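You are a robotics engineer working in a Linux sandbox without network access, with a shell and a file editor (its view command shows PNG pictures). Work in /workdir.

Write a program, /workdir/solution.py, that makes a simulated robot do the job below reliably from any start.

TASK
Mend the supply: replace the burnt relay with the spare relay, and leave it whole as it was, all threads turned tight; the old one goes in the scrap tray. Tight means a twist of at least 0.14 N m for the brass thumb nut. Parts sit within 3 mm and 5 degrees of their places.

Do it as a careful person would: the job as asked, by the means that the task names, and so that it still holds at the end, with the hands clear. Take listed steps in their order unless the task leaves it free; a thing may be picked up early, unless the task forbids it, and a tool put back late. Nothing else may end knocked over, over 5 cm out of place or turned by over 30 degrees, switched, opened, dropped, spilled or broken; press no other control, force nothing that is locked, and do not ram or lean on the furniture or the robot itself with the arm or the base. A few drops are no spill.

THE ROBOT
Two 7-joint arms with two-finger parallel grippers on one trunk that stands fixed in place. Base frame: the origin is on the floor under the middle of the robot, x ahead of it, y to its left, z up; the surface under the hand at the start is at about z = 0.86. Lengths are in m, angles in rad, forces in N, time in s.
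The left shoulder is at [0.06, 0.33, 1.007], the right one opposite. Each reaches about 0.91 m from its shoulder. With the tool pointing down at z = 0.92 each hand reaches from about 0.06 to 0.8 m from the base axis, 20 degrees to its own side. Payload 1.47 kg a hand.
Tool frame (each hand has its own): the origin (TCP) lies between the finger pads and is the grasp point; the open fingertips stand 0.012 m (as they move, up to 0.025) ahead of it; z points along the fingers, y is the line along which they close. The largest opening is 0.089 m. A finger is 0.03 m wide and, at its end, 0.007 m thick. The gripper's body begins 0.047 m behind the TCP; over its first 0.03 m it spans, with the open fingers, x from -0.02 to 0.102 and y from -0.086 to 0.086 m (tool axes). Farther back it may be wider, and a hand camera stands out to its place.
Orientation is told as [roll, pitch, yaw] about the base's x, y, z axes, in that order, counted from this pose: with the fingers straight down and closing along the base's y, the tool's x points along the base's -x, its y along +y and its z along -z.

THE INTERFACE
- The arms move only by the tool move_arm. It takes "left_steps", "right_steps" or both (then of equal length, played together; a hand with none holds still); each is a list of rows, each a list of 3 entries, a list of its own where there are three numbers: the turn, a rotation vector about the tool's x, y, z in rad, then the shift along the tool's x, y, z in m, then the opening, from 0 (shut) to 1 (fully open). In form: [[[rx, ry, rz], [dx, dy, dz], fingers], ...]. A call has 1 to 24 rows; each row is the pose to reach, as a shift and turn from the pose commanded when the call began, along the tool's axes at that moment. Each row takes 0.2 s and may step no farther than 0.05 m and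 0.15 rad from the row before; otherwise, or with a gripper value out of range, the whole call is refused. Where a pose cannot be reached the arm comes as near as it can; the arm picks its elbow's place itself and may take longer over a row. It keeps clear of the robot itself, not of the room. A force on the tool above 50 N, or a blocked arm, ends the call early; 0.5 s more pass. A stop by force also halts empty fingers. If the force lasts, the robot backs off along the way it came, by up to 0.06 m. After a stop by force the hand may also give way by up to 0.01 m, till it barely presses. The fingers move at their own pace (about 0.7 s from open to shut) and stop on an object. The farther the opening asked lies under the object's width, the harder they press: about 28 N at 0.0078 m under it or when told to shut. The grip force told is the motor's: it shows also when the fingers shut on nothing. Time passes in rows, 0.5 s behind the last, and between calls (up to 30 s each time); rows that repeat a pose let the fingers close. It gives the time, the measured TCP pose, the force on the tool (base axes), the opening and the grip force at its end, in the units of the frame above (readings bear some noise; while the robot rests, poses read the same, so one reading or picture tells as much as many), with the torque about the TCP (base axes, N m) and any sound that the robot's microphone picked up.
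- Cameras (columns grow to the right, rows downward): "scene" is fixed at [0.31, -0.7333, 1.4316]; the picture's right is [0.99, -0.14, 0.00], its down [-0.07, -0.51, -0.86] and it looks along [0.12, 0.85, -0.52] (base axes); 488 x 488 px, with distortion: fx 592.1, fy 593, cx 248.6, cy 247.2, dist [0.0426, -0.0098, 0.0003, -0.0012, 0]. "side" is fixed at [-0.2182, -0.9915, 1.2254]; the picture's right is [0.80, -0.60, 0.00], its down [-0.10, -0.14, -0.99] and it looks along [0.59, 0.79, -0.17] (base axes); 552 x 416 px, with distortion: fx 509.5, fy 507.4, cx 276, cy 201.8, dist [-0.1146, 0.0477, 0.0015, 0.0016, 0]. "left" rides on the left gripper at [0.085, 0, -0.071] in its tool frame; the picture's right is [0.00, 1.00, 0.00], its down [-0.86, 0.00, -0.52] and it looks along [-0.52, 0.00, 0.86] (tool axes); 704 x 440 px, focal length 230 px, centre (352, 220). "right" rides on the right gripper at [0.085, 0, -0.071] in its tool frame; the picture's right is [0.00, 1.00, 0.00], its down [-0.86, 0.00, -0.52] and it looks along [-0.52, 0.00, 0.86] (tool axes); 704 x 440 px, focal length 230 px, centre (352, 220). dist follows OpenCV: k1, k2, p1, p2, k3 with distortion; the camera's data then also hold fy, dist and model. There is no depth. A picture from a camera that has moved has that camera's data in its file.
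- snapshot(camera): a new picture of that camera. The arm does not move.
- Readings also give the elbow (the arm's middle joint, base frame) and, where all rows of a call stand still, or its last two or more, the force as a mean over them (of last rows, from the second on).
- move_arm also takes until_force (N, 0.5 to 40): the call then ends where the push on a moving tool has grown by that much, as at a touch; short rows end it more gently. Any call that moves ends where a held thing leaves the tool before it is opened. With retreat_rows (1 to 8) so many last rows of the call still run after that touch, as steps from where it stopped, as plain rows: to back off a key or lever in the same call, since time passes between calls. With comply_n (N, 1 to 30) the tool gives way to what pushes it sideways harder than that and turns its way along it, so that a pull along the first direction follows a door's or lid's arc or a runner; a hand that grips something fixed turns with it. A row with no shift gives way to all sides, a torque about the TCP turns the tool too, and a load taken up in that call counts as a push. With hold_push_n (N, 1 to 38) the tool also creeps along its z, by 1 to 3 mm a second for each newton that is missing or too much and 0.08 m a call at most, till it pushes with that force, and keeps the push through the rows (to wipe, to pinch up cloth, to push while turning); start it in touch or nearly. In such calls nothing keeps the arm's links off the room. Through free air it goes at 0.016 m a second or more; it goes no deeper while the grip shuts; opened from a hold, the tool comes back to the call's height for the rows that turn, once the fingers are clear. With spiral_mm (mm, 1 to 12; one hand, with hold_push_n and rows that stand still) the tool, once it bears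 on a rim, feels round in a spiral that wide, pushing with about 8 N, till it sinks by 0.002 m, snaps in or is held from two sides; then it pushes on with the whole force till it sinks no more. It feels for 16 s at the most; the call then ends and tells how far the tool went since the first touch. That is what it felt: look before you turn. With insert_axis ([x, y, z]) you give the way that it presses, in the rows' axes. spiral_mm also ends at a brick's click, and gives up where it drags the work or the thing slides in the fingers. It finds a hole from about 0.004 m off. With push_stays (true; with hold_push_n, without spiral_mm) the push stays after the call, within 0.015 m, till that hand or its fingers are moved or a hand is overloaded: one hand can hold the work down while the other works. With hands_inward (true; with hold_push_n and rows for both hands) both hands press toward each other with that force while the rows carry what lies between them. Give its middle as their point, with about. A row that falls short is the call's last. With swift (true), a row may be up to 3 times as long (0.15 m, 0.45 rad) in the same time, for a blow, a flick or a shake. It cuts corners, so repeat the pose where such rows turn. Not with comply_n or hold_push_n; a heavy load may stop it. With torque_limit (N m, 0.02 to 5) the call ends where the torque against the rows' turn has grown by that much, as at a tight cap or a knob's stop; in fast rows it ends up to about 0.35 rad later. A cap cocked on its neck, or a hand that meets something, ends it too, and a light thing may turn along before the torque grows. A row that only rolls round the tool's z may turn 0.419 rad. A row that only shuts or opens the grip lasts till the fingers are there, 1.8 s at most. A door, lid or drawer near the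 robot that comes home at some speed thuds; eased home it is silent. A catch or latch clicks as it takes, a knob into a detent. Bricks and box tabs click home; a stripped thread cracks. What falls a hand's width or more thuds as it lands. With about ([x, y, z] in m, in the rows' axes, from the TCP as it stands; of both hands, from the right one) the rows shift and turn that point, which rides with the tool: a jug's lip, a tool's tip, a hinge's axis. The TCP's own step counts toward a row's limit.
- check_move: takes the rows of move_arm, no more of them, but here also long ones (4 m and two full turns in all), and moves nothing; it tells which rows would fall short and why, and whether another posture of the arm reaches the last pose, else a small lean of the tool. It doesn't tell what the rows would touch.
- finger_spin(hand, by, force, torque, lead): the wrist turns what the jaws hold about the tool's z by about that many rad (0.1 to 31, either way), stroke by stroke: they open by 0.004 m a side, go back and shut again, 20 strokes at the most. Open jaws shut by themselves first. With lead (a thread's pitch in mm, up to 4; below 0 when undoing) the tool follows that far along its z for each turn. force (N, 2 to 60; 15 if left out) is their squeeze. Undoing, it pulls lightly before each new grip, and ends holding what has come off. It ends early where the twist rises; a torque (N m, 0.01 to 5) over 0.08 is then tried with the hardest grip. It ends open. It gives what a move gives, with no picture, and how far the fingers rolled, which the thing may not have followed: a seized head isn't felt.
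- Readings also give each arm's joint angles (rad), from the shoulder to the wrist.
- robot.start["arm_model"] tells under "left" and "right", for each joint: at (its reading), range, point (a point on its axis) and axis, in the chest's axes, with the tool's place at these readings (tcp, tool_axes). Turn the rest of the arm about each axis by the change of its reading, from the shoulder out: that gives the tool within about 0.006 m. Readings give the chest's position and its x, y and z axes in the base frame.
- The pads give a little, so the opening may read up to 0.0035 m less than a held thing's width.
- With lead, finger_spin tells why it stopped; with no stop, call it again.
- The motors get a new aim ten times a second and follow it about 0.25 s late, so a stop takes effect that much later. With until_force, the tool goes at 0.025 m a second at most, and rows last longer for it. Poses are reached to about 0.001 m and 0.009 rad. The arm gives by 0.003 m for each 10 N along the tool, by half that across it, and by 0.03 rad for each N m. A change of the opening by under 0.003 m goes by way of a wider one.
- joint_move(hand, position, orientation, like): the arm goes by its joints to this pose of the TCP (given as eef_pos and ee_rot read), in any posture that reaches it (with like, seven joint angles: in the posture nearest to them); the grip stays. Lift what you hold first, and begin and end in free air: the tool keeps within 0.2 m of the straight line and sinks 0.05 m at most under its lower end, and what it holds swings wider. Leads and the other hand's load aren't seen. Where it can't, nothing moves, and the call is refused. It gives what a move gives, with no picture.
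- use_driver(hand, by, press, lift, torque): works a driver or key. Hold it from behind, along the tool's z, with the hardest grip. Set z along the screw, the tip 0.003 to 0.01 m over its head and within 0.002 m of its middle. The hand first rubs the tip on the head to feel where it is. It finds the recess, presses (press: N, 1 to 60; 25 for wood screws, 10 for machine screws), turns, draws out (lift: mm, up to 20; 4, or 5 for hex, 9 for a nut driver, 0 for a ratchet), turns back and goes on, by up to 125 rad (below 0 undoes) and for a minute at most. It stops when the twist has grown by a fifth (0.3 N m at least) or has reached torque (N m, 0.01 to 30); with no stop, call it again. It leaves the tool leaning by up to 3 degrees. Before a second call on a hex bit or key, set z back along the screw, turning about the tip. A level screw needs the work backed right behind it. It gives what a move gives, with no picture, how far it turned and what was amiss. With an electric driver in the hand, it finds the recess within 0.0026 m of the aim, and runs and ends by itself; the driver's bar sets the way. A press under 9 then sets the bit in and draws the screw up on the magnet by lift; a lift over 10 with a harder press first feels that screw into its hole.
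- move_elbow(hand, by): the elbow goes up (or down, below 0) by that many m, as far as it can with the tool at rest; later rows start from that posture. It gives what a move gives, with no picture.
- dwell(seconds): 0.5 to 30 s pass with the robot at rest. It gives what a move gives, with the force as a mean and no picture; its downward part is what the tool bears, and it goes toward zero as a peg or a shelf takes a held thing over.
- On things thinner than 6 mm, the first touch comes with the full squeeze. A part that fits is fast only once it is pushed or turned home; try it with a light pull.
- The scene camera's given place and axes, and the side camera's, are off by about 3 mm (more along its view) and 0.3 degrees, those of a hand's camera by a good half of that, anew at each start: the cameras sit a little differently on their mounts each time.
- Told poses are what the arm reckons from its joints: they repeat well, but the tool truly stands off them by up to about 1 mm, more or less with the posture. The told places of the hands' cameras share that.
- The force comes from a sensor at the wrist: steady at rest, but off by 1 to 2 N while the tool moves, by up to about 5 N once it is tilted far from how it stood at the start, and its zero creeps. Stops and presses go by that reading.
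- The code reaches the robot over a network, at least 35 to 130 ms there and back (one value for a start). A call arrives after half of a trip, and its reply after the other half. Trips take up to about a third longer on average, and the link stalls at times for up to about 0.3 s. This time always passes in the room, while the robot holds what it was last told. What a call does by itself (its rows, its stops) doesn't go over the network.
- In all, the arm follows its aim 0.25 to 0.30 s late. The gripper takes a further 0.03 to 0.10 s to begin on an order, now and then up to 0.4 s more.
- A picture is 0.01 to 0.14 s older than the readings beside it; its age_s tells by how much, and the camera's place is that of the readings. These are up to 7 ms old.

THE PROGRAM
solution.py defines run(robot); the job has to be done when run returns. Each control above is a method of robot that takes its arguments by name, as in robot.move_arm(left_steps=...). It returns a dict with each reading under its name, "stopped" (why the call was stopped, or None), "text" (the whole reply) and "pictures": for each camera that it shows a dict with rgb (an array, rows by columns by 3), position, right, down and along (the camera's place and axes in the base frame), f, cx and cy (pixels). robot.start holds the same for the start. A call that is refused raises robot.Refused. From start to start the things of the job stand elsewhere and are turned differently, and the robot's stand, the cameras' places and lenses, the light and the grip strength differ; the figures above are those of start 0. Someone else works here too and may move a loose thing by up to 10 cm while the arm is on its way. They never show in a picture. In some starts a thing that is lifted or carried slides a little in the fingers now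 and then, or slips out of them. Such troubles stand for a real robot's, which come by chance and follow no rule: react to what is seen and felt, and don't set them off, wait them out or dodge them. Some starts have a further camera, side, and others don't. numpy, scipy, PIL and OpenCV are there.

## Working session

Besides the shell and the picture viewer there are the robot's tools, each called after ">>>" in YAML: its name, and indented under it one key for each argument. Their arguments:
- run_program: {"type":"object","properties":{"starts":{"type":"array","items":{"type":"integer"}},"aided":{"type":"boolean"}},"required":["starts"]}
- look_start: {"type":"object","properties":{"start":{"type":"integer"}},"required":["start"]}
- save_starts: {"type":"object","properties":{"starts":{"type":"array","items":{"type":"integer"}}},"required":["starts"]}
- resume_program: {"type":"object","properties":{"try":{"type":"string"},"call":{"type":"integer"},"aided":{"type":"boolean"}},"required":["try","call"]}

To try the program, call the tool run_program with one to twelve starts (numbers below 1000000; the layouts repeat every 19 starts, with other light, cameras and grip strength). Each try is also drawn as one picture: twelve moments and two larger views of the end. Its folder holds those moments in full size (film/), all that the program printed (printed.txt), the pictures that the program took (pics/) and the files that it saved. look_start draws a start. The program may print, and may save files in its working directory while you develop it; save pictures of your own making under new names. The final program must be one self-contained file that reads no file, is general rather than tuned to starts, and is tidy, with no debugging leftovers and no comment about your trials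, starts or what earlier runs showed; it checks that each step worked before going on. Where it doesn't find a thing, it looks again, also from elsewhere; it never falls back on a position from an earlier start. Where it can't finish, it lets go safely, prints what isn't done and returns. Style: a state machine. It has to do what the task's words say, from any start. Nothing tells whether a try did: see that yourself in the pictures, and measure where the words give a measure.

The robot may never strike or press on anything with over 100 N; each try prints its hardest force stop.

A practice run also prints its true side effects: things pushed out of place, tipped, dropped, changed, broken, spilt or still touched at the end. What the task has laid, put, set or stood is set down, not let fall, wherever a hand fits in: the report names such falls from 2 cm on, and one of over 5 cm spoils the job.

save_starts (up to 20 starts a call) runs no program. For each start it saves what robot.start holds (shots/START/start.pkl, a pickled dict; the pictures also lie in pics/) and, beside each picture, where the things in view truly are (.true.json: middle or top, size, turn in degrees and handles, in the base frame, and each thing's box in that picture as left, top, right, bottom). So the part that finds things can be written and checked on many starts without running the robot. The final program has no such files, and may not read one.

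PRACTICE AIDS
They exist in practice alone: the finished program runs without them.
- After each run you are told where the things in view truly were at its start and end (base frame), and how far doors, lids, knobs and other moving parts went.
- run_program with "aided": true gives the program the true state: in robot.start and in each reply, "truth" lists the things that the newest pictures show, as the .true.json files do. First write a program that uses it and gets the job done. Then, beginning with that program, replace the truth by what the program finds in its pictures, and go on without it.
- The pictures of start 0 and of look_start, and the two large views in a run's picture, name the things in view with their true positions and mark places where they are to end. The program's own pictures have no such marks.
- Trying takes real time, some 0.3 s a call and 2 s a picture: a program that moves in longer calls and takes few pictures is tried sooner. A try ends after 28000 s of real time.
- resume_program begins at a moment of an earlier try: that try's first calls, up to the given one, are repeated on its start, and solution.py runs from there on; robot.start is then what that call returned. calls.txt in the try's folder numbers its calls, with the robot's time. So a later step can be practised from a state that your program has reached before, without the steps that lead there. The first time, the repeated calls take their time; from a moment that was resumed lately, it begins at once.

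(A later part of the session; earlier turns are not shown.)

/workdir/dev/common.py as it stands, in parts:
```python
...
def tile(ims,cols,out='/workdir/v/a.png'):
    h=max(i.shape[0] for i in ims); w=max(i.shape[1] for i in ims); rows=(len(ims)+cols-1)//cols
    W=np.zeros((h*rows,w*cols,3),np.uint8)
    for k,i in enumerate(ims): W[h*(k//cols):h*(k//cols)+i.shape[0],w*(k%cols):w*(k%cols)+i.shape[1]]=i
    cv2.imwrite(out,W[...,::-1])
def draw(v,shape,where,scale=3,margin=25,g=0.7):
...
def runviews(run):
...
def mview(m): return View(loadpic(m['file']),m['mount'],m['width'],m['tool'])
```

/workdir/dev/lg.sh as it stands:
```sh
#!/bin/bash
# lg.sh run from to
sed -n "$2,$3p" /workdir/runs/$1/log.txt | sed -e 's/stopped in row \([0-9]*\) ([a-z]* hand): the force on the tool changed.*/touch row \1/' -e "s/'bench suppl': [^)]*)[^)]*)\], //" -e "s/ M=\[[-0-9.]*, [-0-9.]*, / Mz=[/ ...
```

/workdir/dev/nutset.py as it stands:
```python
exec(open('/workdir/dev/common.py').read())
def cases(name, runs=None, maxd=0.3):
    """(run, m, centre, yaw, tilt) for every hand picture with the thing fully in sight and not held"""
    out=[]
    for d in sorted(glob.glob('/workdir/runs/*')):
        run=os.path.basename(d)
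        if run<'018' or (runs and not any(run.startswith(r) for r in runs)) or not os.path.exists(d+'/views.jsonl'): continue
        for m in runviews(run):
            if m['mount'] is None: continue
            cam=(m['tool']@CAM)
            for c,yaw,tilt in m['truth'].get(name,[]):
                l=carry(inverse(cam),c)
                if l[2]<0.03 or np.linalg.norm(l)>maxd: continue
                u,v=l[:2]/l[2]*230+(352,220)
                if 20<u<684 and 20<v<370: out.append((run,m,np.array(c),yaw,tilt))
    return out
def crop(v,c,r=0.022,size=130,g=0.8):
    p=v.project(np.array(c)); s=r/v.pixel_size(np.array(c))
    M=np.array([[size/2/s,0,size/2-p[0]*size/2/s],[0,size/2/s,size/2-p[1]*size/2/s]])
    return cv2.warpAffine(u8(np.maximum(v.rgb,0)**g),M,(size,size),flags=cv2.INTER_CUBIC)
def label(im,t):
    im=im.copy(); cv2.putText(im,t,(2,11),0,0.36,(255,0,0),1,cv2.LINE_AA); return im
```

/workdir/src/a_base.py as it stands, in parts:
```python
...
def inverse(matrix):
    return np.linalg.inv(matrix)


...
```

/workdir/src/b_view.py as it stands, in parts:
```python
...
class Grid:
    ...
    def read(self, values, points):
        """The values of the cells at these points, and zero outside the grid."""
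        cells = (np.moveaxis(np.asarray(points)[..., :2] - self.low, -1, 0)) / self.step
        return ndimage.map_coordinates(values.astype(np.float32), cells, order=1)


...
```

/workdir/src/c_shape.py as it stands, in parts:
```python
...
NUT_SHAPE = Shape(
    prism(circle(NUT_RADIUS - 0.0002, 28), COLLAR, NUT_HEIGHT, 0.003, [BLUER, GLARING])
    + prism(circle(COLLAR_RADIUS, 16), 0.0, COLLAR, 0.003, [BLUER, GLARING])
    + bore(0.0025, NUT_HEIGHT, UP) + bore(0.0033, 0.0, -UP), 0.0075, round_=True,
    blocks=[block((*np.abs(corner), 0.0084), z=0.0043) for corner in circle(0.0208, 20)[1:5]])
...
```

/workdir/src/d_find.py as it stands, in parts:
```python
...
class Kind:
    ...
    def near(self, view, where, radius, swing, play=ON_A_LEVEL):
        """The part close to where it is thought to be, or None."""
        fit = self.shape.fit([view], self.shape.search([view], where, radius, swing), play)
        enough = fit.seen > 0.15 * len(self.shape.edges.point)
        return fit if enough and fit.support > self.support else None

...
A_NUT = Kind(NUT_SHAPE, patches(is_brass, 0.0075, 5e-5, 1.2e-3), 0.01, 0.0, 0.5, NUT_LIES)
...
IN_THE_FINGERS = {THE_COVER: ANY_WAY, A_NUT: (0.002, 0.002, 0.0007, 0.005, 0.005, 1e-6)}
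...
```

>>> run_program:
  starts: [20,21,22,25,26,27]
  aided: true

```text
start 20: the program ran to its end; ended at 2854 s after 1566 calls; force stops 0; side effects: none; picture: runs/027_start20/film.png
truly, at the start (base frame, m): bench supply case middle [0.553, 0.047, 0.898], turned -97.0 degrees; supply cover middle [0.561, 0.046, 0.935], turned -97.0 degrees; spare relay middle [0.547, 0.198, 0.881], turned -158.0 degrees; brass thumb nut middle [0.571, 0.132, 0.933], turned -97.0 degrees; brass thumb nut middle [0.551, -0.039, 0.933], turned -97.0 degrees; scrap top [0.449, 0.33, 0.864], turned -90.0 degrees; scrap tray middle [0.449, 0.33, 0.875], turned -90.0 degrees
truly, at the end (base frame, m): bench supply case middle [0.55, 0.047, 0.898], turned -98.0 degrees; supply cover middle [0.557, 0.045, 0.935], turned -98.0 degrees; spare relay middle [0.553, 0.01, 0.895], turned 82.0 degrees; brass thumb nut middle [0.407, 0.162, 0.866], turned 31.0 degrees; brass thumb nut middle [0.508, 0.019, 0.938], turned -50.0 degrees; burnt relay middle [0.449, 0.33, 0.885], turned -45.0 degrees; scrap top [0.449, 0.33, 0.864], turned -90.0 degrees; scrap tray middle [0.449, 0.33, 0.875], turned -90.0 degrees
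t=111.8 PARK_NUT: the nut slipped out of the fingers.
t=128.8   ->FITT tilt 0/0 z0.938 err 4
t=406.9 PLUG_SPARE: the spare relay slipped out of the fingers.
t=431.1   ->LOOS tilt 0/0 z0.891 err 4
t=483.6 PLUG_SPARE: the spare relay slipped out of the fingers.
t=506.1   ->LOOS tilt 90/90 z0.874 err 4
t=560.0 PLUG_SPARE: the spare relay slipped out of the fingers.
t=577.0   ->LOOS tilt 90/90 z0.874 err 3
t=660.8   ->LOOS tilt 0/0 z0.881 err 3
t=809.0 START_NUT: the nut slipped out of the fingers.
t=825.9   ->LOOS tilt 0/0 z0.933 err 1
t=1012.5 TIGHTEN_NUT: the nut bears 0.05 N m, -2.7 mm over its seat.
t=1151.6 TIGHTEN_NUT: the nut bears 0.04 N m, -9.3 mm over its seat.
t=1287.1 TIGHTEN_NUT: the nut bears 0.06 N m, -15.3 mm over its seat.
t=1425.9 TIGHTEN_NUT: the nut bears 0.05 N m, -21.7 mm over its seat.
t=1564.4 TIGHTEN_NUT: the nut bears 0.05 N m, -28.2 mm over its seat.
t=1706.1 TIGHTEN_NUT: the nut bears 0.04 N m, -35.0 mm over its seat.
t=1848.6 TIGHTEN_NUT: the nut bears 0.06 N m, -41.7 mm over its seat.
t=1987.0 TIGHTEN_NUT: the nut bears 0.05 N m, -48.1 mm over its seat.
t=2131.9 TIGHTEN_NUT: the nut bears 0.06 N m, -54.5 mm over its seat.
t=2273.2 TIGHTEN_NUT: the nut bears 0.05 N m, -61.2 mm over its seat.
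t=2412.9 TIGHTEN_NUT: the nut bears 0.04 N m, -68.0 mm over its seat.
t=2560.6 TIGHTEN_NUT: the nut bears 0.06 N m, -75.0 mm over its seat.
t=2702.4 TIGHTEN_NUT: the nut bears 0.05 N m, -81.6 mm over its seat.
t=2844.7 TIGHTEN_NUT: the nut bears 0.06 N m, -88.3 mm over its seat.
t=2853.9 Not done: a thumb nut is not tight.

start 21: the program ran to its end; ended at 759 s after 477 calls; force stops 0; side effects: none; picture: runs/027_start21/film.png
truly, at the start (base frame, m): bench supply case middle [0.64, -0.042, 0.898], turned -104.0 degrees; supply cover middle [0.647, -0.044, 0.935], turned -104.0 degrees; spare relay middle [0.674, -0.328, 0.881], turned -143.0 degrees; brass thumb nut middle [0.668, 0.039, 0.933], turned -104.0 degrees; brass thumb nut middle [0.627, -0.128, 0.933], turned -104.0 degrees; scrap top [0.599, 0.18, 0.864], turned -90.0 degrees; scrap tray middle [0.599, 0.18, 0.875], turned -90.0 degrees
truly, at the end (base frame, m): bench supply case middle [0.639, -0.042, 0.898], turned -104.0 degrees; supply cover middle [0.647, -0.044, 0.935], turned -104.0 degrees; spare relay middle [0.638, -0.079, 0.894], turned -105.0 degrees; brass thumb nut middle [0.668, 0.039, 0.933], turned 76.0 degrees; brass thumb nut middle [0.625, -0.128, 0.933], turned 150.0 degrees; burnt relay middle [0.597, 0.18, 0.885], turned -90.0 degrees; scrap top [0.599, 0.18, 0.864], turned -90.0 degrees
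t=118.2 PARK_NUT: the nut slipped out of the fingers.
t=134.7   ->LOOS tilt 0/0 z0.866 err 2
t=451.1 START_NUT: the nut slipped out of the fingers.
t=469.3   ->FITT tilt 0/0 z0.938 err 4
t=587.1 A nut is on its seat and bears a twist of 0.22 N m.
t=742.4 A nut is on its seat and bears a twist of 0.21 N m.
t=758.8 The supply is mended.

start 22: the program ran to its end; ended at 991 s after 623 calls; force stops 0; side effects: none; picture: runs/027_start22/film.png
truly, at the start (base frame, m): bench supply case middle [0.584, 0.032, 0.898], turned -85.0 degrees; supply cover middle [0.592, 0.033, 0.935], turned -85.0 degrees; spare relay middle [0.607, -0.161, 0.881], turned 65.0 degrees; brass thumb nut middle [0.585, 0.118, 0.933], turned -85.0 degrees; brass thumb nut middle [0.599, -0.053, 0.933], turned -85.0 degrees; scrap top [0.549, 0.28, 0.864], turned -90.0 degrees; scrap tray middle [0.549, 0.28, 0.875], turned -90.0 degrees
truly, at the end (base frame, m): bench supply case middle [0.582, 0.033, 0.898], turned -86.0 degrees; supply cover middle [0.591, 0.032, 0.935], turned -86.0 degrees; spare relay middle [0.593, -0.003, 0.894], turned 94.0 degrees; brass thumb nut middle [0.584, 0.119, 0.933], turned 101.0 degrees; brass thumb nut middle [0.596, -0.053, 0.933], turned 28.0 degrees; burnt relay middle [0.547, 0.283, 0.885], turned -45.0 degrees; scrap top [0.549, 0.28, 0.864], turned -90.0 degrees; scrap tray middle [0.549, 0.28, 0.875], turned -90.0 degrees
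t=116.0 PARK_NUT: the nut slipped out of the fingers.
t=136.4   ->LOOS tilt 0/0 z0.933 err 1
t=492.5 START_NUT: the nut slipped out of the fingers.
t=513.0   ->LOOS tilt 180/180 z0.866 err 1
t=572.4   ->LOOS tilt 180/180 z0.866 err 1
t=625.6   ->LOOS tilt 90/90 z0.871 err 1
t=678.7   ->LOOS tilt 0/0 z0.866 err 2
t=826.3 A nut is on its seat and bears a twist of 0.21 N m.
t=976.0 A nut is on its seat and bears a twist of 0.21 N m.
t=991.0 The supply is mended.

start 25: the program ran to its end; ended at 960 s after 563 calls; force stops 0; side effects: none; picture: runs/027_start25/film.png
truly, at the start (base frame, m): bench supply case middle [0.57, -0.106, 0.898], turned -116.0 degrees; supply cover middle [0.577, -0.109, 0.935], turned -116.0 degrees; spare relay middle [0.607, -0.345, 0.881], turned 156.0 degrees; brass thumb nut middle [0.614, -0.032, 0.933], turned -116.0 degrees; brass thumb nut middle [0.54, -0.187, 0.933], turned -116.0 degrees; burnt relay middle [0.561, -0.142, 0.894], turned -116.0 degrees; scrap top [0.549, 0.13, 0.864], turned -90.0 degrees; scrap tray middle [0.549, 0.13, 0.875], turned -90.0 degrees
truly, at the end (base frame, m): bench supply case middle [0.569, -0.106, 0.898], turned -116.0 degrees; supply cover middle [0.577, -0.11, 0.935], turned -115.0 degrees; spare relay middle [0.561, -0.142, 0.894], turned 64.0 degrees; brass thumb nut middle [0.614, -0.032, 0.933], turned -75.0 degrees; brass thumb nut middle [0.539, -0.187, 0.933], turned 113.0 degrees; burnt relay middle [0.549, 0.133, 0.885], turned -90.0 degrees; scrap top [0.549, 0.13, 0.864], turned -90.0 degrees
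t=122.7 PARK_NUT: the nut slipped out of the fingers.
t=146.8   ->LOOS tilt 0/0 z0.933 err 2
t=500.1 START_NUT: the nut slipped out of the fingers.
t=517.7   ->LOOS tilt 180/180 z0.866 err 2
t=573.2   ->LOOS tilt 180/180 z0.866 err 2
t=626.5   ->LOOS tilt 0/0 z0.866 err 2
t=796.8 A nut is on its seat and bears a twist of 0.25 N m.
t=941.1 A nut is on its seat and bears a twist of 0.28 N m.
t=960.0 The supply is mended.

start 26: the program ran to its end; ended at 770 s after 482 calls; force stops 0; side effects: none; picture: runs/027_start26/film.png
truly, at the start (base frame, m): bench supply case middle [0.561, -0.022, 0.898], turned -74.0 degrees; supply cover middle [0.569, -0.02, 0.935], turned -74.0 degrees; spare relay middle [0.6, -0.184, 0.881], turned 15.0 degrees; brass thumb nut middle [0.546, 0.063, 0.933], turned -74.0 degrees; brass thumb nut middle [0.592, -0.103, 0.933], turned -74.0 degrees; burnt relay middle [0.579, -0.055, 0.894], turned -74.0 degrees; scrap top [0.499, 0.18, 0.864], turned -90.0 degrees; scrap tray middle [0.499, 0.18, 0.875], turned -90.0 degrees
truly, at the end (base frame, m): bench supply case middle [0.56, -0.023, 0.898], turned -75.0 degrees; supply cover middle [0.568, -0.021, 0.935], turned -75.0 degrees; spare relay middle [0.577, -0.055, 0.894], turned 105.0 degrees; brass thumb nut middle [0.545, 0.062, 0.933], turned 171.0 degrees; brass thumb nut middle [0.59, -0.104, 0.933], turned 94.0 degrees; burnt relay middle [0.498, 0.181, 0.885], turned -45.0 degrees; scrap top [0.499, 0.18, 0.864], turned -90.0 degrees; scrap tray middle [0.499, 0.18, 0.875], turned -90.0 degrees
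t=114.2 PARK_NUT: the nut slipped out of the fingers.
t=136.3   ->FITT tilt 0/0 z0.938 err 4
t=466.9 START_NUT: the nut slipped out of the fingers.
t=488.5   ->FITT tilt 0/0 z0.938 err 4
t=609.4 A nut is on its seat and bears a twist of 0.23 N m.
t=751.1 A nut is on its seat and bears a twist of 0.20 N m.
t=770.0 The supply is mended.

start 27: the program ran to its end; ended at 743 s after 450 calls; force stops 0; side effects: none; picture: runs/027_start27/film.png
truly, at the start (base frame, m): bench supply case middle [0.496, -0.17, 0.898], turned -103.0 degrees; supply cover middle [0.504, -0.172, 0.935], turned -103.0 degrees; spare relay middle [0.47, -0.367, 0.881], turned 94.0 degrees; brass thumb nut middle [0.523, -0.088, 0.933], turned -103.0 degrees; brass thumb nut middle [0.484, -0.256, 0.933], turned -103.0 degrees; scrap top [0.449, 0.13, 0.864], turned -90.0 degrees; scrap tray middle [0.449, 0.13, 0.875], turned -90.0 degrees; supply leaflet middle [0.722, -0.004, 0.993], turned -85.0 degrees
truly, at the end (base frame, m): bench supply case middle [0.496, -0.17, 0.898], turned -103.0 degrees; supply cover middle [0.504, -0.171, 0.935], turned -104.0 degrees; spare relay middle [0.495, -0.207, 0.895], turned 77.0 degrees; brass thumb nut middle [0.524, -0.088, 0.933], turned 169.0 degrees; brass thumb nut middle [0.484, -0.255, 0.933], turned -94.0 degrees; burnt relay middle [0.45, 0.13, 0.885], turned -45.0 degrees; scrap top [0.449, 0.13, 0.864], turned -90.0 degrees
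t=116.5 PARK_NUT: the nut slipped out of the fingers.
t=133.1   ->LOOS tilt 0/0 z0.866 err 2
t=434.7 START_NUT: the nut slipped out of the fingers.
t=456.5   ->FITT tilt 0/0 z0.938 err 4
t=574.2 A nut is on its seat and bears a twist of 0.21 N m.
t=724.1 A nut is on its seat and bears a twist of 0.22 N m.
t=742.5 The supply is mended.
```

```bash
cd /workdir; grep -n "===" runs/027_start20/log.txt | sed -n 20,32p; n=$(grep -n "### DROP START" runs/027_start20/log.txt | head -1 | cut -d: -f1); dev/lg.sh 027_start20 $((n-3)) $((n+85)) 400 | grep -v "joint [lr]" | sed -e 's/truth {.*brass thumb: \(\[[^}]*0)\]\), .*/\1/' | cut -c1-200 | grep -v "n: 1, rz: -\?0.00"
```

```text
375:=== TURN_UP spare relay t=577.0 call 343
396:=== RECOVER spare relay t=642.4 call 362
413:=== PLUG_SPARE spare relay t=660.8 call 379
451:=== FIT_COVER cover t=739.9 call 409
489:=== START_NUT nut t=778.2 call 443
513:=== RECOVER nut t=809.0 call 465
530:=== START_NUT nut t=825.9 call 482
559:=== TIGHTEN_NUT nut t=868.0 call 506
640:=== TIGHTEN_NUT nut t=1012.5 call 582
721:=== TIGHTEN_NUT nut t=1151.6 call 656
804:=== TIGHTEN_NUT nut t=1287.1 call 732
885:=== TIGHTEN_NUT nut t=1425.9 call 806
968:=== TIGHTEN_NUT nut t=1564.4 call 882
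  460 t=803.6 move_ r {n: 5, rz: 0, d: [-27.1, 29.2, -0.1], o: 0.0} p=[0.5077, -0.0356, 0.9852] r=[-0.004, 0.002, -0.883] F=[-0.3, -0.1, -0.8] Mz=[0.01] w=0.0212 g=27.6
  461 t=804.6 move_ r {n: 1, rz: 0, d: [0, 0, 0], o: 29.2} p=[0.508, -0.0358, 0.9853] r=[-0.002, 0.0, -0.883] F=[-0.2, -0.1, -0.7] Mz=[0.01] w=0.0295 g=0.1
  462 t=805.8 move_ r {n: 1, rz: 0, d: [0, 0, 0], o: 0.0} p=[0.508, -0.0358, 0.9853] r=[-0.002, 0.0, -0.883] F=[-0.2, -0.2, -0.3] Mz=[0.01] w=0.0 g=22.2
### DROP START_NUT [0.5078 -0.0360 0.9575 yaw -50.51 tilt 0.54]
  465 t=809.0 move_ r {n: 1, rz: 0.0, d: [0.0, 0.0, 0.0], o: 35.0} p=[0.508, -0.0358, 0.9853] r=[-0.002, 0.0, -0.883] F=[-0.4, -0.1, -0.4] Mz=[0.01] w=0.0349 g=0.0
START_NUT: the nut slipped out of the fingers.
=== RECOVER nut t=809.0 call 465
  466 t=809.0 SNAP#69 scene [([0.407, 0.162, 0.866], 31.0, 0), ([0.508, -0.036, 0.933], 175.0, 0)], scrap tray: [([0.449, 0.33, 0.875], -90.0, 0)]
  469 t=812.0 SNAP#70 right [([0.407, 0.162, 0.866], 31.0, 0), ([0.508, -0.036, 0.933], 175.0, 0)], scrap tray: [([0.449, 0.33, 0.875], -90.0, 0)]
  470 t=812.9 move_ r {n: 1, rz: 0.0, d: [0.0, 0.0, 0.0], o: 35.0} p=[0.5084, -0.036, 1.1004] r=[0.004, -0.002, 0.036] F=[-0.5, 0.0, -0.3] Mz=[0.0] w=0.0349 g=0.0
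  473 t=815.1 SNAP#71 right [([0.407, 0.162, 0.866], 31.0, 0), ([0.508, -0.036, 0.933], 175.0, 0)], scrap tray: [([0.449, 0.33, 0.875], -90.0, 0)]
  476 t=818.7 SNAP#72 right [([0.407, 0.162, 0.866], 31.0, 0), ([0.508, -0.036, 0.933], 175.0, 0)], scrap tray: [([0.449, 0.33, 0.875], -90.0, 0)]
  479 t=822.3 SNAP#73 right [([0.407, 0.162, 0.866], 31.0, 0), ([0.508, -0.036, 0.933], 175.0, 0)], scrap tray: [([0.449, 0.33, 0.875], -90.0, 0)]
  482 t=825.9 SNAP#74 right [([0.407, 0.162, 0.866], 31.0, 0), ([0.508, -0.036, 0.933], 175.0, 0)], scrap tray: [([0.449, 0.33, 0.875], -90.0, 0)]
    lying_at s=0.96 n=208
    examine nut [ 0.511 -0.035  0.932] -> [0.5083 -0.0357 0.9265 yaw -172.17 tilt 0.00]
    locate nut -> [0.5083 -0.0357 0.9265 yaw -172.17 tilt 0.00] centre [ 0.5083 -0.0357  0.934 ] axis [0. 0. 1.]
  ->LOOS tilt 0/0 z0.933 err 1
=== START_NUT nut t=825.9 call 482
    grasp nut right [0.0000 -0.0000 0.0270 yaw 157.50 tilt 0.00] clear 13.3
  483 t=838.0 move_ r {n: 1, rz: 0.0, d: [0.0, 0.0, 0.0], o: np.float64(36.0)} p=[0.508, -0.0547, 1.005] r=[-0.004, 0.001, 1.423] F=[-0.2, -0.2, -0.5] Mz=[0.01] w=0.036 g=0.0
  486 t=844.9 SNAP#75 right [([0.407, 0.162, 0.866], 31.0, 0), ([0.508, -0.036, 0.933], 175.0, 0)], scrap tray: [([0.449, 0.33, 0.875], -90.0, 0)]
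    near A_NUT from [0.5083 -0.0357 0.9265 yaw -172.17 tilt 0.00] -> [0.5085 -0.0356 0.9265 yaw -172.17 tilt 0.00] s=0.93 n=52 d=0.16
  487 t=846.7 move_ r {until_force: 6.0, n: 6, rz: -0.002, d: [-0.3, 0.4, 26.2], o: np.float64(36.0)} p=[0.5082, -0.0359, 0.9581] r=[-0.004, 0.002, -0.258] F=[-0.4, 0.2, -0.3] Mz=[0.01] w=0.036 g=0.0
  493 t=852.0 move_ r {n: 1, rz: 0.0, d: [0.0, 0.0, 0.0], o: 0.0} p=[0.5091, -0.0352, 0.9535] r=[0.0, -0.002, -0.255] F=[-0.1, 0.1, -0.6] Mz=[0.01] w=0.0216 g=28.0
  494 t=853.0 move_ r {n: 2, rz: 0.0, d: [-0.1, 0.0, -31.5], o: 0.0} p=[0.5082, -0.035, 0.9846] r=[-0.002, 0.0, -0.253] F=[-0.4, -0.2, -1.2] Mz=[0.01] w=0.0216 g=28.3
  497 t=856.5 SNAP#76 right [([0.407, 0.162, 0.866], 31.0, 0), ([0.548, -0.037, 0.968], 97.0, 1)], scrap tray: [([0.449, 0.33, 0.875], -90.0, 0)]
    near THE_COVER from [0.5588 0.0481 0.9234 yaw -97.41 tilt 0.17] -> [0.5592 0.0484 0.9249 yaw -97.44 tilt 0.19] s=0.83 n=91 d=0.14
    near A_NUT from [0.5472 -0.0363 0.9582 yaw 105.15 tilt 0.00] -> [0.5475 -0.0392 0.9583 yaw 105.15 tilt 0.02] s=0.94 n=34 d=0.18
    load in tool [-0.0022 0.0001 0.0269 yaw 157.56 tilt 0.10]
  498 t=858.2 move_ r {until_force: 6.0, n: 3, rz: -0.0, d: [2.3, 0.2, 13.3], o: 0.0} p=[0.5483, -0.0352, 0.9713] r=[0.0, -0.004, -1.698] F=[-0.3, -0.1, -0.4] Mz=[0.02] w=0.0212 g=27.1
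  499 t=859.2 move_ r {n: 1, rz: -0.0, d: [0.5, -0.2, 0.9], o: 0.0} p=[0.548, -0.0342, 0.9708] r=[0.0, -0.002, -1.697] F=[-0.4, -0.1, -0.7] Mz=[0.01] w=0.0212 g=27.4
  501 t=860.7 move_ r {n: 1, rz: -0.0, d: [0.8, -0.5, 1.8], o: 0.0} p=[0.5479, -0.0343, 0.9671] r=[0.0, -0.002, -1.698] F=[-0.2, -0.2, -0.7] Mz=[0.02] w=0.0212 g=28.4
  502 t=861.5 move_ r {n: 1, rz: -0.0, d: [-0.3, 0.3, 0.7], o: 0.0} p=[0.5479, -0.0344, 0.9658] r=[0.0, -0.002, -1.698] F=[-0.4, -0.3, -0.5] Mz=[0.01] w=0.0212 g=27.8
  503 t=863.5 move_ r {until_force: 3.0, n: 10, rz: 0.0, d: [0.0, 0.0, 15.0], o: 0.0} p=[0.5477, -0.0344, 0.9602] r=[0.0, -0.002, -1.698] F=[-0.3, -0.2, -0.1] Mz=[0.02] w=0.0212 g=28.0
      > touch row 7
  504 t=864.3 move_ r {n: 1, rz: 0.0, d: [0.0, 0.0, 0.0], o: 0.0} p=[0.5478, -0.0344, 0.9602] r=[0.0, -0.002, -1.698] F=[-0.4, -0.2, -0.4] Mz=[0.01] w=0.0212 g=27.5
  505 t=866.9 move_ r {n: 9, rz: -2.784, d: [0.0, 0.0, 0.4], o: 0.0} p=[0.5487, -0.034, 0.9603] r=[0.002, -0.002, 1.085] F=[-0.8, -0.9, 1.8] Mz=[0.02] w=0.0212 g=27.7
  506 t=868.0 move_ r {n: 1, rz: 0.0, d: [0.0, 0.0, 0.0], o: 34.0} p=[0.5481, -0.0341, 0.9598] r=[0.002, -0.002, 1.087] F=[-0.6, -0.5, -0.7] Mz=[0.01] w=0.0346 g=0.1
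=== TIGHTEN_NUT nut t=868.0 call 506
  507 t=868.9 move_ r {n: 1, rz: 0.0, d: [0.0, 0.0, 0.0], o: 34.0} p=[0.5481, -0.0342, 0.9598] r=[0.002, -0.002, 1.087] F=[-0.5, -0.1, -0.5] Mz=[0.01] w=0.0346 g=0.3
  508 t=869.8 move_ r {n: 1, rz: -0.0, d: [-0.1, 0.1, -25.2], o: 34.0} p=[0.5479, -0.0344, 0.9853] r=[0.0, -0.004, 1.085] F=[-0.1, -0.2, -0.2] Mz=[0.02] w=0.0346 g=0.0
  511 t=875.4 SNAP#77 right [([0.407, 0.162, 0.866], 31.0, 0), ([0.55, -0.023, 0.938], -142.0, 90)], scrap tray: [([0.449, 0.33, 0.875], -90.0, 0)]
    near THE_COVER from [0.5592 0.0484 0.9249 yaw -97.44 tilt 0.19] -> [0.5593 0.0484 0.9247 yaw -97.39 tilt 0.22] s=0.84 n=90 d=0.14
  512 t=877.6 move_ r {until_force: 6.0, n: 5, rz: -0.006, d: [0.2, 0.1, 20.7], o: 34.0} p=[0.5483, -0.0368, 0.9647] r=[0.002, -0.002, -1.698] F=[-0.5, -0.5, -0.1] Mz=[0.02] w=0.0338 g=0.0
  517 t=883.1 move_ r {n: 1, rz: 0.0, d: [0.0, 0.0, 0.0], o: 34.0} p=[0.5482, -0.0368, 0.9598] r=[-0.004, 0.005, -1.698] F=[-0.3, -0.2, -0.8] Mz=[0.0] w=0.0346 g=0.1
  518 t=884.6 move_ r {n: 5, rz: -1.697, d: [0.0, 0.0, 0.0], o: 34.0} p=[0.5479, -0.0366, 0.9597] r=[0.0, 0.004, 0.005] F=[-0.2, -0.1, -0.4] Mz=[0.01] w=0.0338 g=0.1
  519 t=885.6 move_ r {n: 1, rz: 0.0, d: [0.0, 0.0, 0.0], o: 18.5} p=[0.548, -0.0369, 0.9595] r=[0.0, 0.004, -0.005] F=[-0.3, 0.0, -0.5] Mz=[0.0] w=0.0184 g=0.1
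  520 t=889.2 move_ r {torque_limit: 0.08, n: 13, rz: -1.087, d: [0.0, 0.0, 0.7], o: 18.5} p=[0.5484, -0.0365, 0.9588] r=[0.007, -0.004, 1.086] F=[-0.1, -0.1, -0.3] Mz=[0.02] w=0.0184 g=0.0
  521 t=890.2 move_ r {n: 1, rz: 0.0, d: [0.0, 0.0, 0.0], o: 34.0} p=[0.5485, -0.0366, 0.9589] r=[0.007, -0.004, 1.088] F=[-0.4, 0.0, -0.3] Mz=[0.01] w=0.0338 g=0.0
  522 t=893.4 move_ r {n: 13, rz: 1.089, d: [0.0, 0.0, 0.0], o: 34.0} p=[0.5486, -0.0368, 0.9586] r=[0.003, 0.002, 0.002] F=[0.0, 0.1, -0.5] Mz=[0.02] w=0.0346 g=0.1
  523 t=894.4 move_ r {n: 1, rz: 0.0, d: [0.0, 0.0, 0.0], o: 18.5} p=[0.5481, -0.0368, 0.9593] r=[0.003, 0.004, 0.0] F=[-0.4, -0.3, -0.3] Mz=[0.02] w=0.0184 g=0.1
  524 t=897.5 move_ r {torque_limit: 0.08, n: 13, rz: -1.083, d: [0.0, 0.0, 0.7], o: 18.5} p=[0.548, -0.0372, 0.9587] r=[0.005, 0.0, 1.073] F=[-0.5, -0.4, -0.6] Mz=[0.01] w=0.0184 g=0.1
  525 t=898.5 move_ r {n: 1, rz: 0.0, d: [0.0, 0.0, 0.0], o: 34.0} p=[0.5482, -0.0373, 0.9581] r=[0.005, 0.0, 1.079] F=[-0.2, -0.1, -0.3] Mz=[0.01] w=0.0338 g=0.1
  526 t=901.7 move_ r {n: 13, rz: 1.081, d: [0.0, 0.0, 0.0], o: 34.0} p=[0.5484, -0.0374, 0.9587] r=[0.0, 0.002, 0.004] F=[-0.4, -0.6, -0.4] Mz=[0.01] w=0.0346 g=0.0
  527 t=902.7 move_ r {n: 1, rz: 0.0, d: [0.0, 0.0, 0.0], o: 18.5} p=[0.5483, -0.0373, 0.9585] r=[0.0, 0.003, 0.002] F=[-0.1, 0.0, -0.5] Mz=[0.01] w=0.0184 g=0.1
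  528 t=905.9 move_ r {torque_limit: 0.08, n: 13, rz: -1.08, d: [0.0, 0.0, 0.7], o: 18.5} p=[0.5486, -0.0373, 0.958] r=[0.005, -0.004, 1.079] F=[0.2, -0.2, -0.4] Mz=[0.0] w=0.0184 g=0.0
  529 t=906.9 move_ r {n: 1, rz: 0.0, d: [0.0, 0.0, 0.0], o: 34.0} p=[0.5477, -0.0374, 0.9581] r=[0.007, -0.002, 1.077] F=[-0.3, -0.2, -0.3] Mz=[0.01] w=0.0338 g=0.2
  530 t=910.1 move_ r {n: 13, rz: 1.078, d: [0.0, 0.0, 0.0], o: 34.0} p=[0.549, -0.0374, 0.9578] r=[0.0, 0.0, 0.005] F=[0.1, -0.2, -0.2] Mz=[0.01] w=0.0346 g=0.0
  531 t=911.0 move_ r {n: 1, rz: 0.0, d: [0.0, 0.0, 0.0], o: 18.5} p=[0.5477, -0.0372, 0.9578] r=[0.0, 0.0, 0.004] F=[-0.1, 0.1, -0.5] Mz=[0.01] w=0.0184 g=0.1
  532 t=914.4 move_ r {torque_limit: 0.08, n: 13, rz: -1.078, d: [0.0, 0.0, 0.7], o: 18.5} p=[0.5476, -0.0368, 0.9574] r=[0.003, -0.002, 1.075] F=[-0.5, 0.5, -0.5] Mz=[0.0] w=0.0184 g=0.3
  533 t=915.4 move_ r {n: 1, rz: 0.0, d: [0.0, 0.0, 0.0], o: 34.0} p=[0.5479, -0.037, 0.9573] r=[0.005, -0.002, 1.073] F=[-0.2, -0.3, -0.7] Mz=[0.01] w=0.0338 g=0.1
  534 t=918.8 move_ r {n: 13, rz: 1.074, d: [0.0, 0.0, 0.0], o: 34.0} p=[0.5481, -0.0371, 0.9569] r=[0.004, 0.005, 0.007] F=[-0.5, 0.1, -0.3] Mz=[0.01] w=0.0346 g=0.2
  535 t=919.8 move_ r {n: 1, rz: 0.0, d: [0.0, 0.0, 0.0], o: 18.5} p=[0.548, -0.037, 0.9569] r=[0.004, 0.005, 0.007] F=[-0.1, -0.4, -0.5] Mz=[0.01] w=0.0184 g=0.0
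  536 t=923.0 move_ r {torque_limit: 0.08, n: 13, rz: -1.075, d: [0.0, 0.0, 0.7], o: 18.5} p=[0.5483, -0.0371, 0.9564] r=[0.007, 0.0, 1.072] F=[-0.4, -0.2, -0.5] Mz=[0.01] w=0.0184 g=0.0
  537 t=924.0 move_ r {n: 1, rz: 0.0, d: [0.0, 0.0, 0.0], o: 34.0} p=[0.5482, -0.037, 0.9564] r=[0.007, 0.002, 1.082] F=[-0.1, -0.2, -0.6] Mz=[0.01] w=0.0338 g=0.0
  538 t=927.4 move_ r {n: 13, rz: 1.083, d: [0.0, 0.0, 0.0], o: 34.0} p=[0.5477, -0.037, 0.956] r=[0.002, 0.005, 0.0] F=[-0.7, 0.3, -0.9] Mz=[0.01] w=0.0346 g=0.1
  539 t=928.6 move_ r {n: 1, rz: 0.0, d: [0.0, 0.0, 0.0], o: 18.5} p=[0.5482, -0.037, 0.9561] r=[0.002, 0.005, -0.002] F=[-0.3, -0.2, -0.6] Mz=[0.01] w=0.0184 g=0.0
  540 t=931.8 move_ r {torque_limit: 0.08, n: 13, rz: -1.084, d: [0.0, 0.0, 0.7], o: 18.5} p=[0.5481, -0.037, 0.9554] r=[0.005, 0.002, 1.08] F=[-0.7, 0.2, -0.7] Mz=[0.01] w=0.0184 g=0.0
  541 t=932.9 move_ r {n: 1, rz: 0.0, d: [0.0, 0.0, 0.0], o: 34.0} p=[0.5482, -0.0371, 0.9558] r=[0.005, 0.0, 1.082] F=[-0.3, -0.2, -0.7] Mz=[0.01] w=0.0338 g=0.1
  542 t=936.2 move_ r {n: 13, rz: 1.083, d: [0.0, 0.0, 0.0], o: 34.0} p=[0.548, -0.0368, 0.9553] r=[0.002, 0.005, 0.004] F=[-0.4, -0.5, -0.8] Mz=[0.01] w=0.0346 g=0.0
```

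View /workdir/runs/027_start20/film.png

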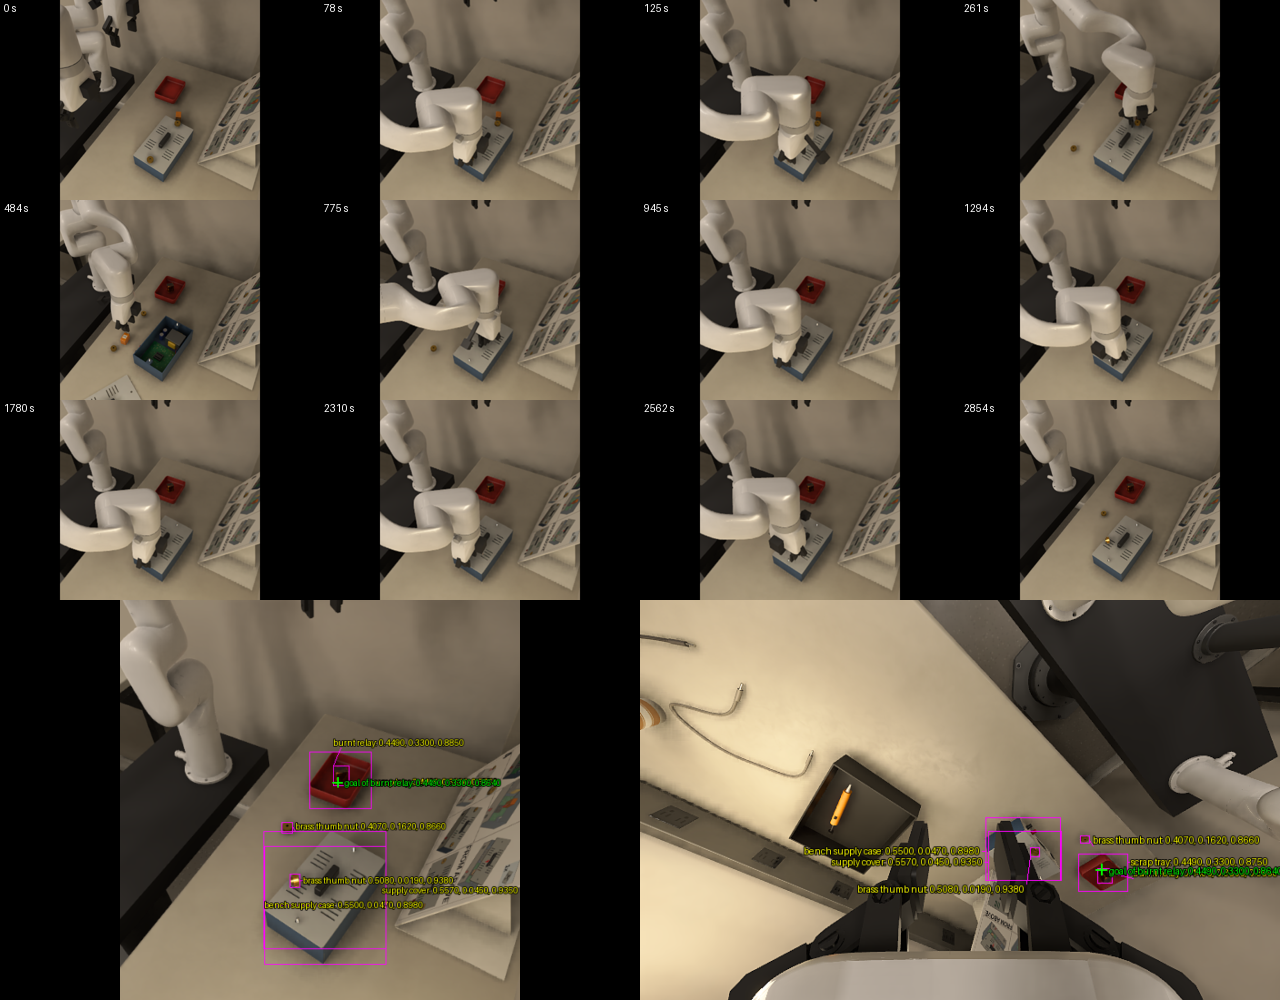

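```bash
cd /workdir && grep -n "SNAP#\(6[4-9]\|7[4-9]\|80\) " runs/027_start20/log.txt | sed -e "s/\(SNAP#[0-9]*\).*'bench suppl': \(\[([^)]*)\]\).*'supply cove': \(\[([^)]*)\]\).*/\1 \2 \3/" | cut -c1-160; grep -A3 "SNAP#7[789] \|SNAP#6[45] " runs/027_start20/log.txt | grep "near THE_C"; dev/lg.sh 027_start20 465 488 200 | grep -v "SNAP\|joint"; cat > /tmp/t.py <<'EOF'
exec(open('/workdir/dev/nutset.py').read())
ms={m['pic']:m for m in runviews('027_start20')}
ims=[]
for k in (76,):
    m=ms[k]; v=mview(m); held=m['tool']@inverse(m['grasp'])
    ims.append(draw(v,NUT_SHAPE,held,6,30))
    f=A_NUT.near(v,held,0.004,0,IN_THE_FINGERS[A_NUT]); ims.append(draw(v,NUT_SHAPE,f.pose,6,30))
tile(ims,2)
EOF
python3 /tmp/t.py
```

```text
470:  428 t=763.5 SNAP#64 [([0.551, 0.048, 0.898], -97.0, 0)] [([0.391, 0.07, 1.002], -97.0, 0)]
474:  432 t=766.8 SNAP#65 [([0.551, 0.048, 0.898], -97.0, 0)] [([0.559, 0.047, 0.966], -98.0, 0)]
487:  443 t=778.2 SNAP#66 [([0.551, 0.048, 0.898], -97.0, 0)] [([0.559, 0.048, 0.935], -97.0, 0)]
494:  448 t=788.2 SNAP#67 [([0.551, 0.048, 0.898], -97.0, 0)] [([0.559, 0.048, 0.935], -97.0, 0)]
497:  451 t=791.9 SNAP#68 [([0.551, 0.048, 0.898], -97.0, 0)] [([0.559, 0.048, 0.935], -97.0, 0)]
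514:  466 t=809.0 SNAP#69 [([0.551, 0.048, 0.898], -97.0, 0)] [([0.559, 0.048, 0.935], -97.0, 0)]
525:  482 t=825.9 SNAP#74 [([0.551, 0.048, 0.898], -97.0, 0)] [([0.559, 0.048, 0.935], -97.0, 0)]
534:  486 t=844.9 SNAP#75 [([0.551, 0.048, 0.898], -97.0, 0)] [([0.559, 0.048, 0.935], -97.0, 0)]
545:  497 t=856.5 SNAP#76 [([0.551, 0.048, 0.898], -97.0, 0)] [([0.559, 0.048, 0.935], -97.0, 0)]
563:  511 t=875.4 SNAP#77 [([0.551, 0.048, 0.898], -97.0, 0)] [([0.559, 0.048, 0.935], -97.0, 0)]
635:  582 t=1012.5 SNAP#78 [([0.551, 0.048, 0.898], -97.0, 0)] [([0.559, 0.047, 0.935], -97.0, 0)]
643:  586 t=1015.8 SNAP#79 [([0.551, 0.048, 0.898], -97.0, 0)] [([0.559, 0.047, 0.935], -97.0, 0)]
716:  656 t=1151.6 SNAP#80 [([0.551, 0.048, 0.898], -97.0, 0)] [([0.558, 0.047, 0.935], -97.0, 0)]
    near THE_CASE from [0.5591 0.0476 0.8589 yaw -97.61 tilt 0.40] -> [0.5586 0.0474 0.8600 yaw -97.68 tilt 0.21] s=0.82 n=104 d=0.14
    near THE_COVER from [0.5586 0.0472 0.9544 yaw 82.01 tilt 0.21] -> [0.5583 0.0470 0.9544 yaw 82.01 tilt 0.23] s=0.94 n=70 d=0.15
    near THE_COVER from [0.5592 0.0484 0.9249 yaw -97.44 tilt 0.19] -> [0.5593 0.0484 0.9247 yaw -97.39 tilt 0.22] s=0.84 n=90 d=0.14
    near THE_COVER from [0.5593 0.0484 0.9247 yaw -97.39 tilt 0.22] -> [0.5592 0.0484 0.9248 yaw -97.32 tilt 0.25] s=0.83 n=90 d=0.14
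    near THE_COVER from [0.5592 0.0484 0.9248 yaw -97.32 tilt 0.25] -> [0.5594 0.0482 0.9246 yaw -97.35 tilt 0.35] s=0.83 n=91 d=0.15
  422 t=757.7 move_ r {n: 1, rz: 0.002, d: [0.5, -0.5, -0.7], o: np.float64(28.0)} p=[0.4867, -0.2073, 0.8904] r=[-0.005, -0.005, 1.037] F=[-0.3, 0.0, -0.5] Mz=[0.01] w=0.0281 g=0.1
  423 t=758.7 move_ r {n: 1, rz: 0.0, d: [0.0, 0.0, 0.0], o: 0.0} p=[0.4864, -0.2068, 0.8905] r=[0.002, -0.01, 1.037] F=[0.1, -0.2, -0.1] Mz=[-0.01] w=0.014 g=28.0
  424 t=760.1 move_ r {n: 4, rz: -0.0, d: [-0.9, 0.2, -94.5], o: 0.0} p=[0.4863, -0.2066, 0.984] r=[0.003, -0.01, 1.037] F=[-0.2, -0.1, -2.3] Mz=[0.01] w=0.014 g=28.0
    near THE_CASE from [0.5591 0.0476 0.8589 yaw -97.61 tilt 0.40] -> [0.5586 0.0474 0.8600 yaw -97.68 tilt 0.21] s=0.82 n=104 d=0.14
    near THE_COVER from [0.5586 0.0472 0.9544 yaw 82.01 tilt 0.21] -> [0.5583 0.0470 0.9544 yaw 82.01 tilt 0.23] s=0.94 n=70 d=0.15
    load in tool [0.0003 -0.0001 0.0305 yaw 0.09 tilt 0.51]
  433 t=767.9 move_ r {until_force: 6.0, n: 2, rz: -0.005, d: [-0.2, -0.3, 8.4], o: 0.0} p=[0.5584, 0.0471, 0.9766] r=[0.002, -0.003, 1.443] F=[-0.4, -0.3, -1.8] Mz=[0.01] w=0.014 g=28.4
  434 t=768.7 move_ r {n: 1, rz: 0.005, d: [-0.2, -0.3, 2.1], o: 0.0} p=[0.5591, 0.0468, 0.9748] r=[0.007, -0.012, 1.442] F=[-0.4, 0.3, -2.0] Mz=[0.0] w=0.014 g=27.8
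  435 t=769.5 move_ r {n: 1, rz: 0.004, d: [-0.3, 0.5, 2.3], o: 0.0} p=[0.5584, 0.0477, 0.9722] r=[0.002, -0.004, 1.433] F=[-0.2, -0.1, -2.0] Mz=[0.0] w=0.014 g=27.7
  436 t=770.2 move_ r {n: 1, rz: -0.005, d: [0.4, -0.3, 1.7], o: 0.0} p=[0.5583, 0.0476, 0.9707] r=[-0.002, -0.016, 1.444] F=[-0.5, -0.1, -1.9] Mz=[0.0] w=0.014 g=27.7
  437 t=771.0 move_ r {n: 1, rz: 0.006, d: [0.3, -0.4, 0.2], o: 0.0} p=[0.5592, 0.0465, 0.9705] r=[0.005, -0.007, 1.433] F=[-0.1, -0.8, -2.0] Mz=[0.0] w=0.014 g=28.1
  438 t=771.8 move_ r {n: 1, rz: -0.005, d: [-0.6, 0.6, 0.0], o: 0.0} p=[0.5585, 0.0479, 0.9698] r=[0.002, -0.003, 1.442] F=[-0.2, -0.1, -2.0] Mz=[0.0] w=0.014 g=27.8
  439 t=775.2 move_ r {until_force: 3.0, n: 14, rz: -0.0, d: [0.1, -0.0, 20.0], o: 0.0} p=[0.559, 0.0481, 0.9545] r=[0.0, -0.01, 1.443] F=[-0.3, 0.6, -1.1] Mz=[0.01] w=0.014 g=27.9
      > touch row 14
  440 t=776.2 move_ r {n: 1, rz: 0.0, d: [0.0, 0.0, 0.0], o: 28.0} p=[0.5589, 0.0477, 0.9544] r=[0.007, -0.007, 1.443] F=[-0.5, -0.2, -0.3] Mz=[0.0] w=0.0284 g=0.1
  441 t=777.2 move_ r {n: 2, rz: 0.0, d: [-0.2, 0.2, -30.6], o: 28.0} p=[0.5586, 0.0477, 0.9851] r=[0.007, -0.007, 1.443] F=[-0.3, 0.2, -0.3] Mz=[0.0] w=0.0284 g=0.1
    near THE_COVER from [0.5586 0.0471 0.9240 yaw -97.68 tilt 0.21] -> [0.5588 0.0481 0.9234 yaw -97.41 tilt 0.17] s=0.92 n=70 d=0.18
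```

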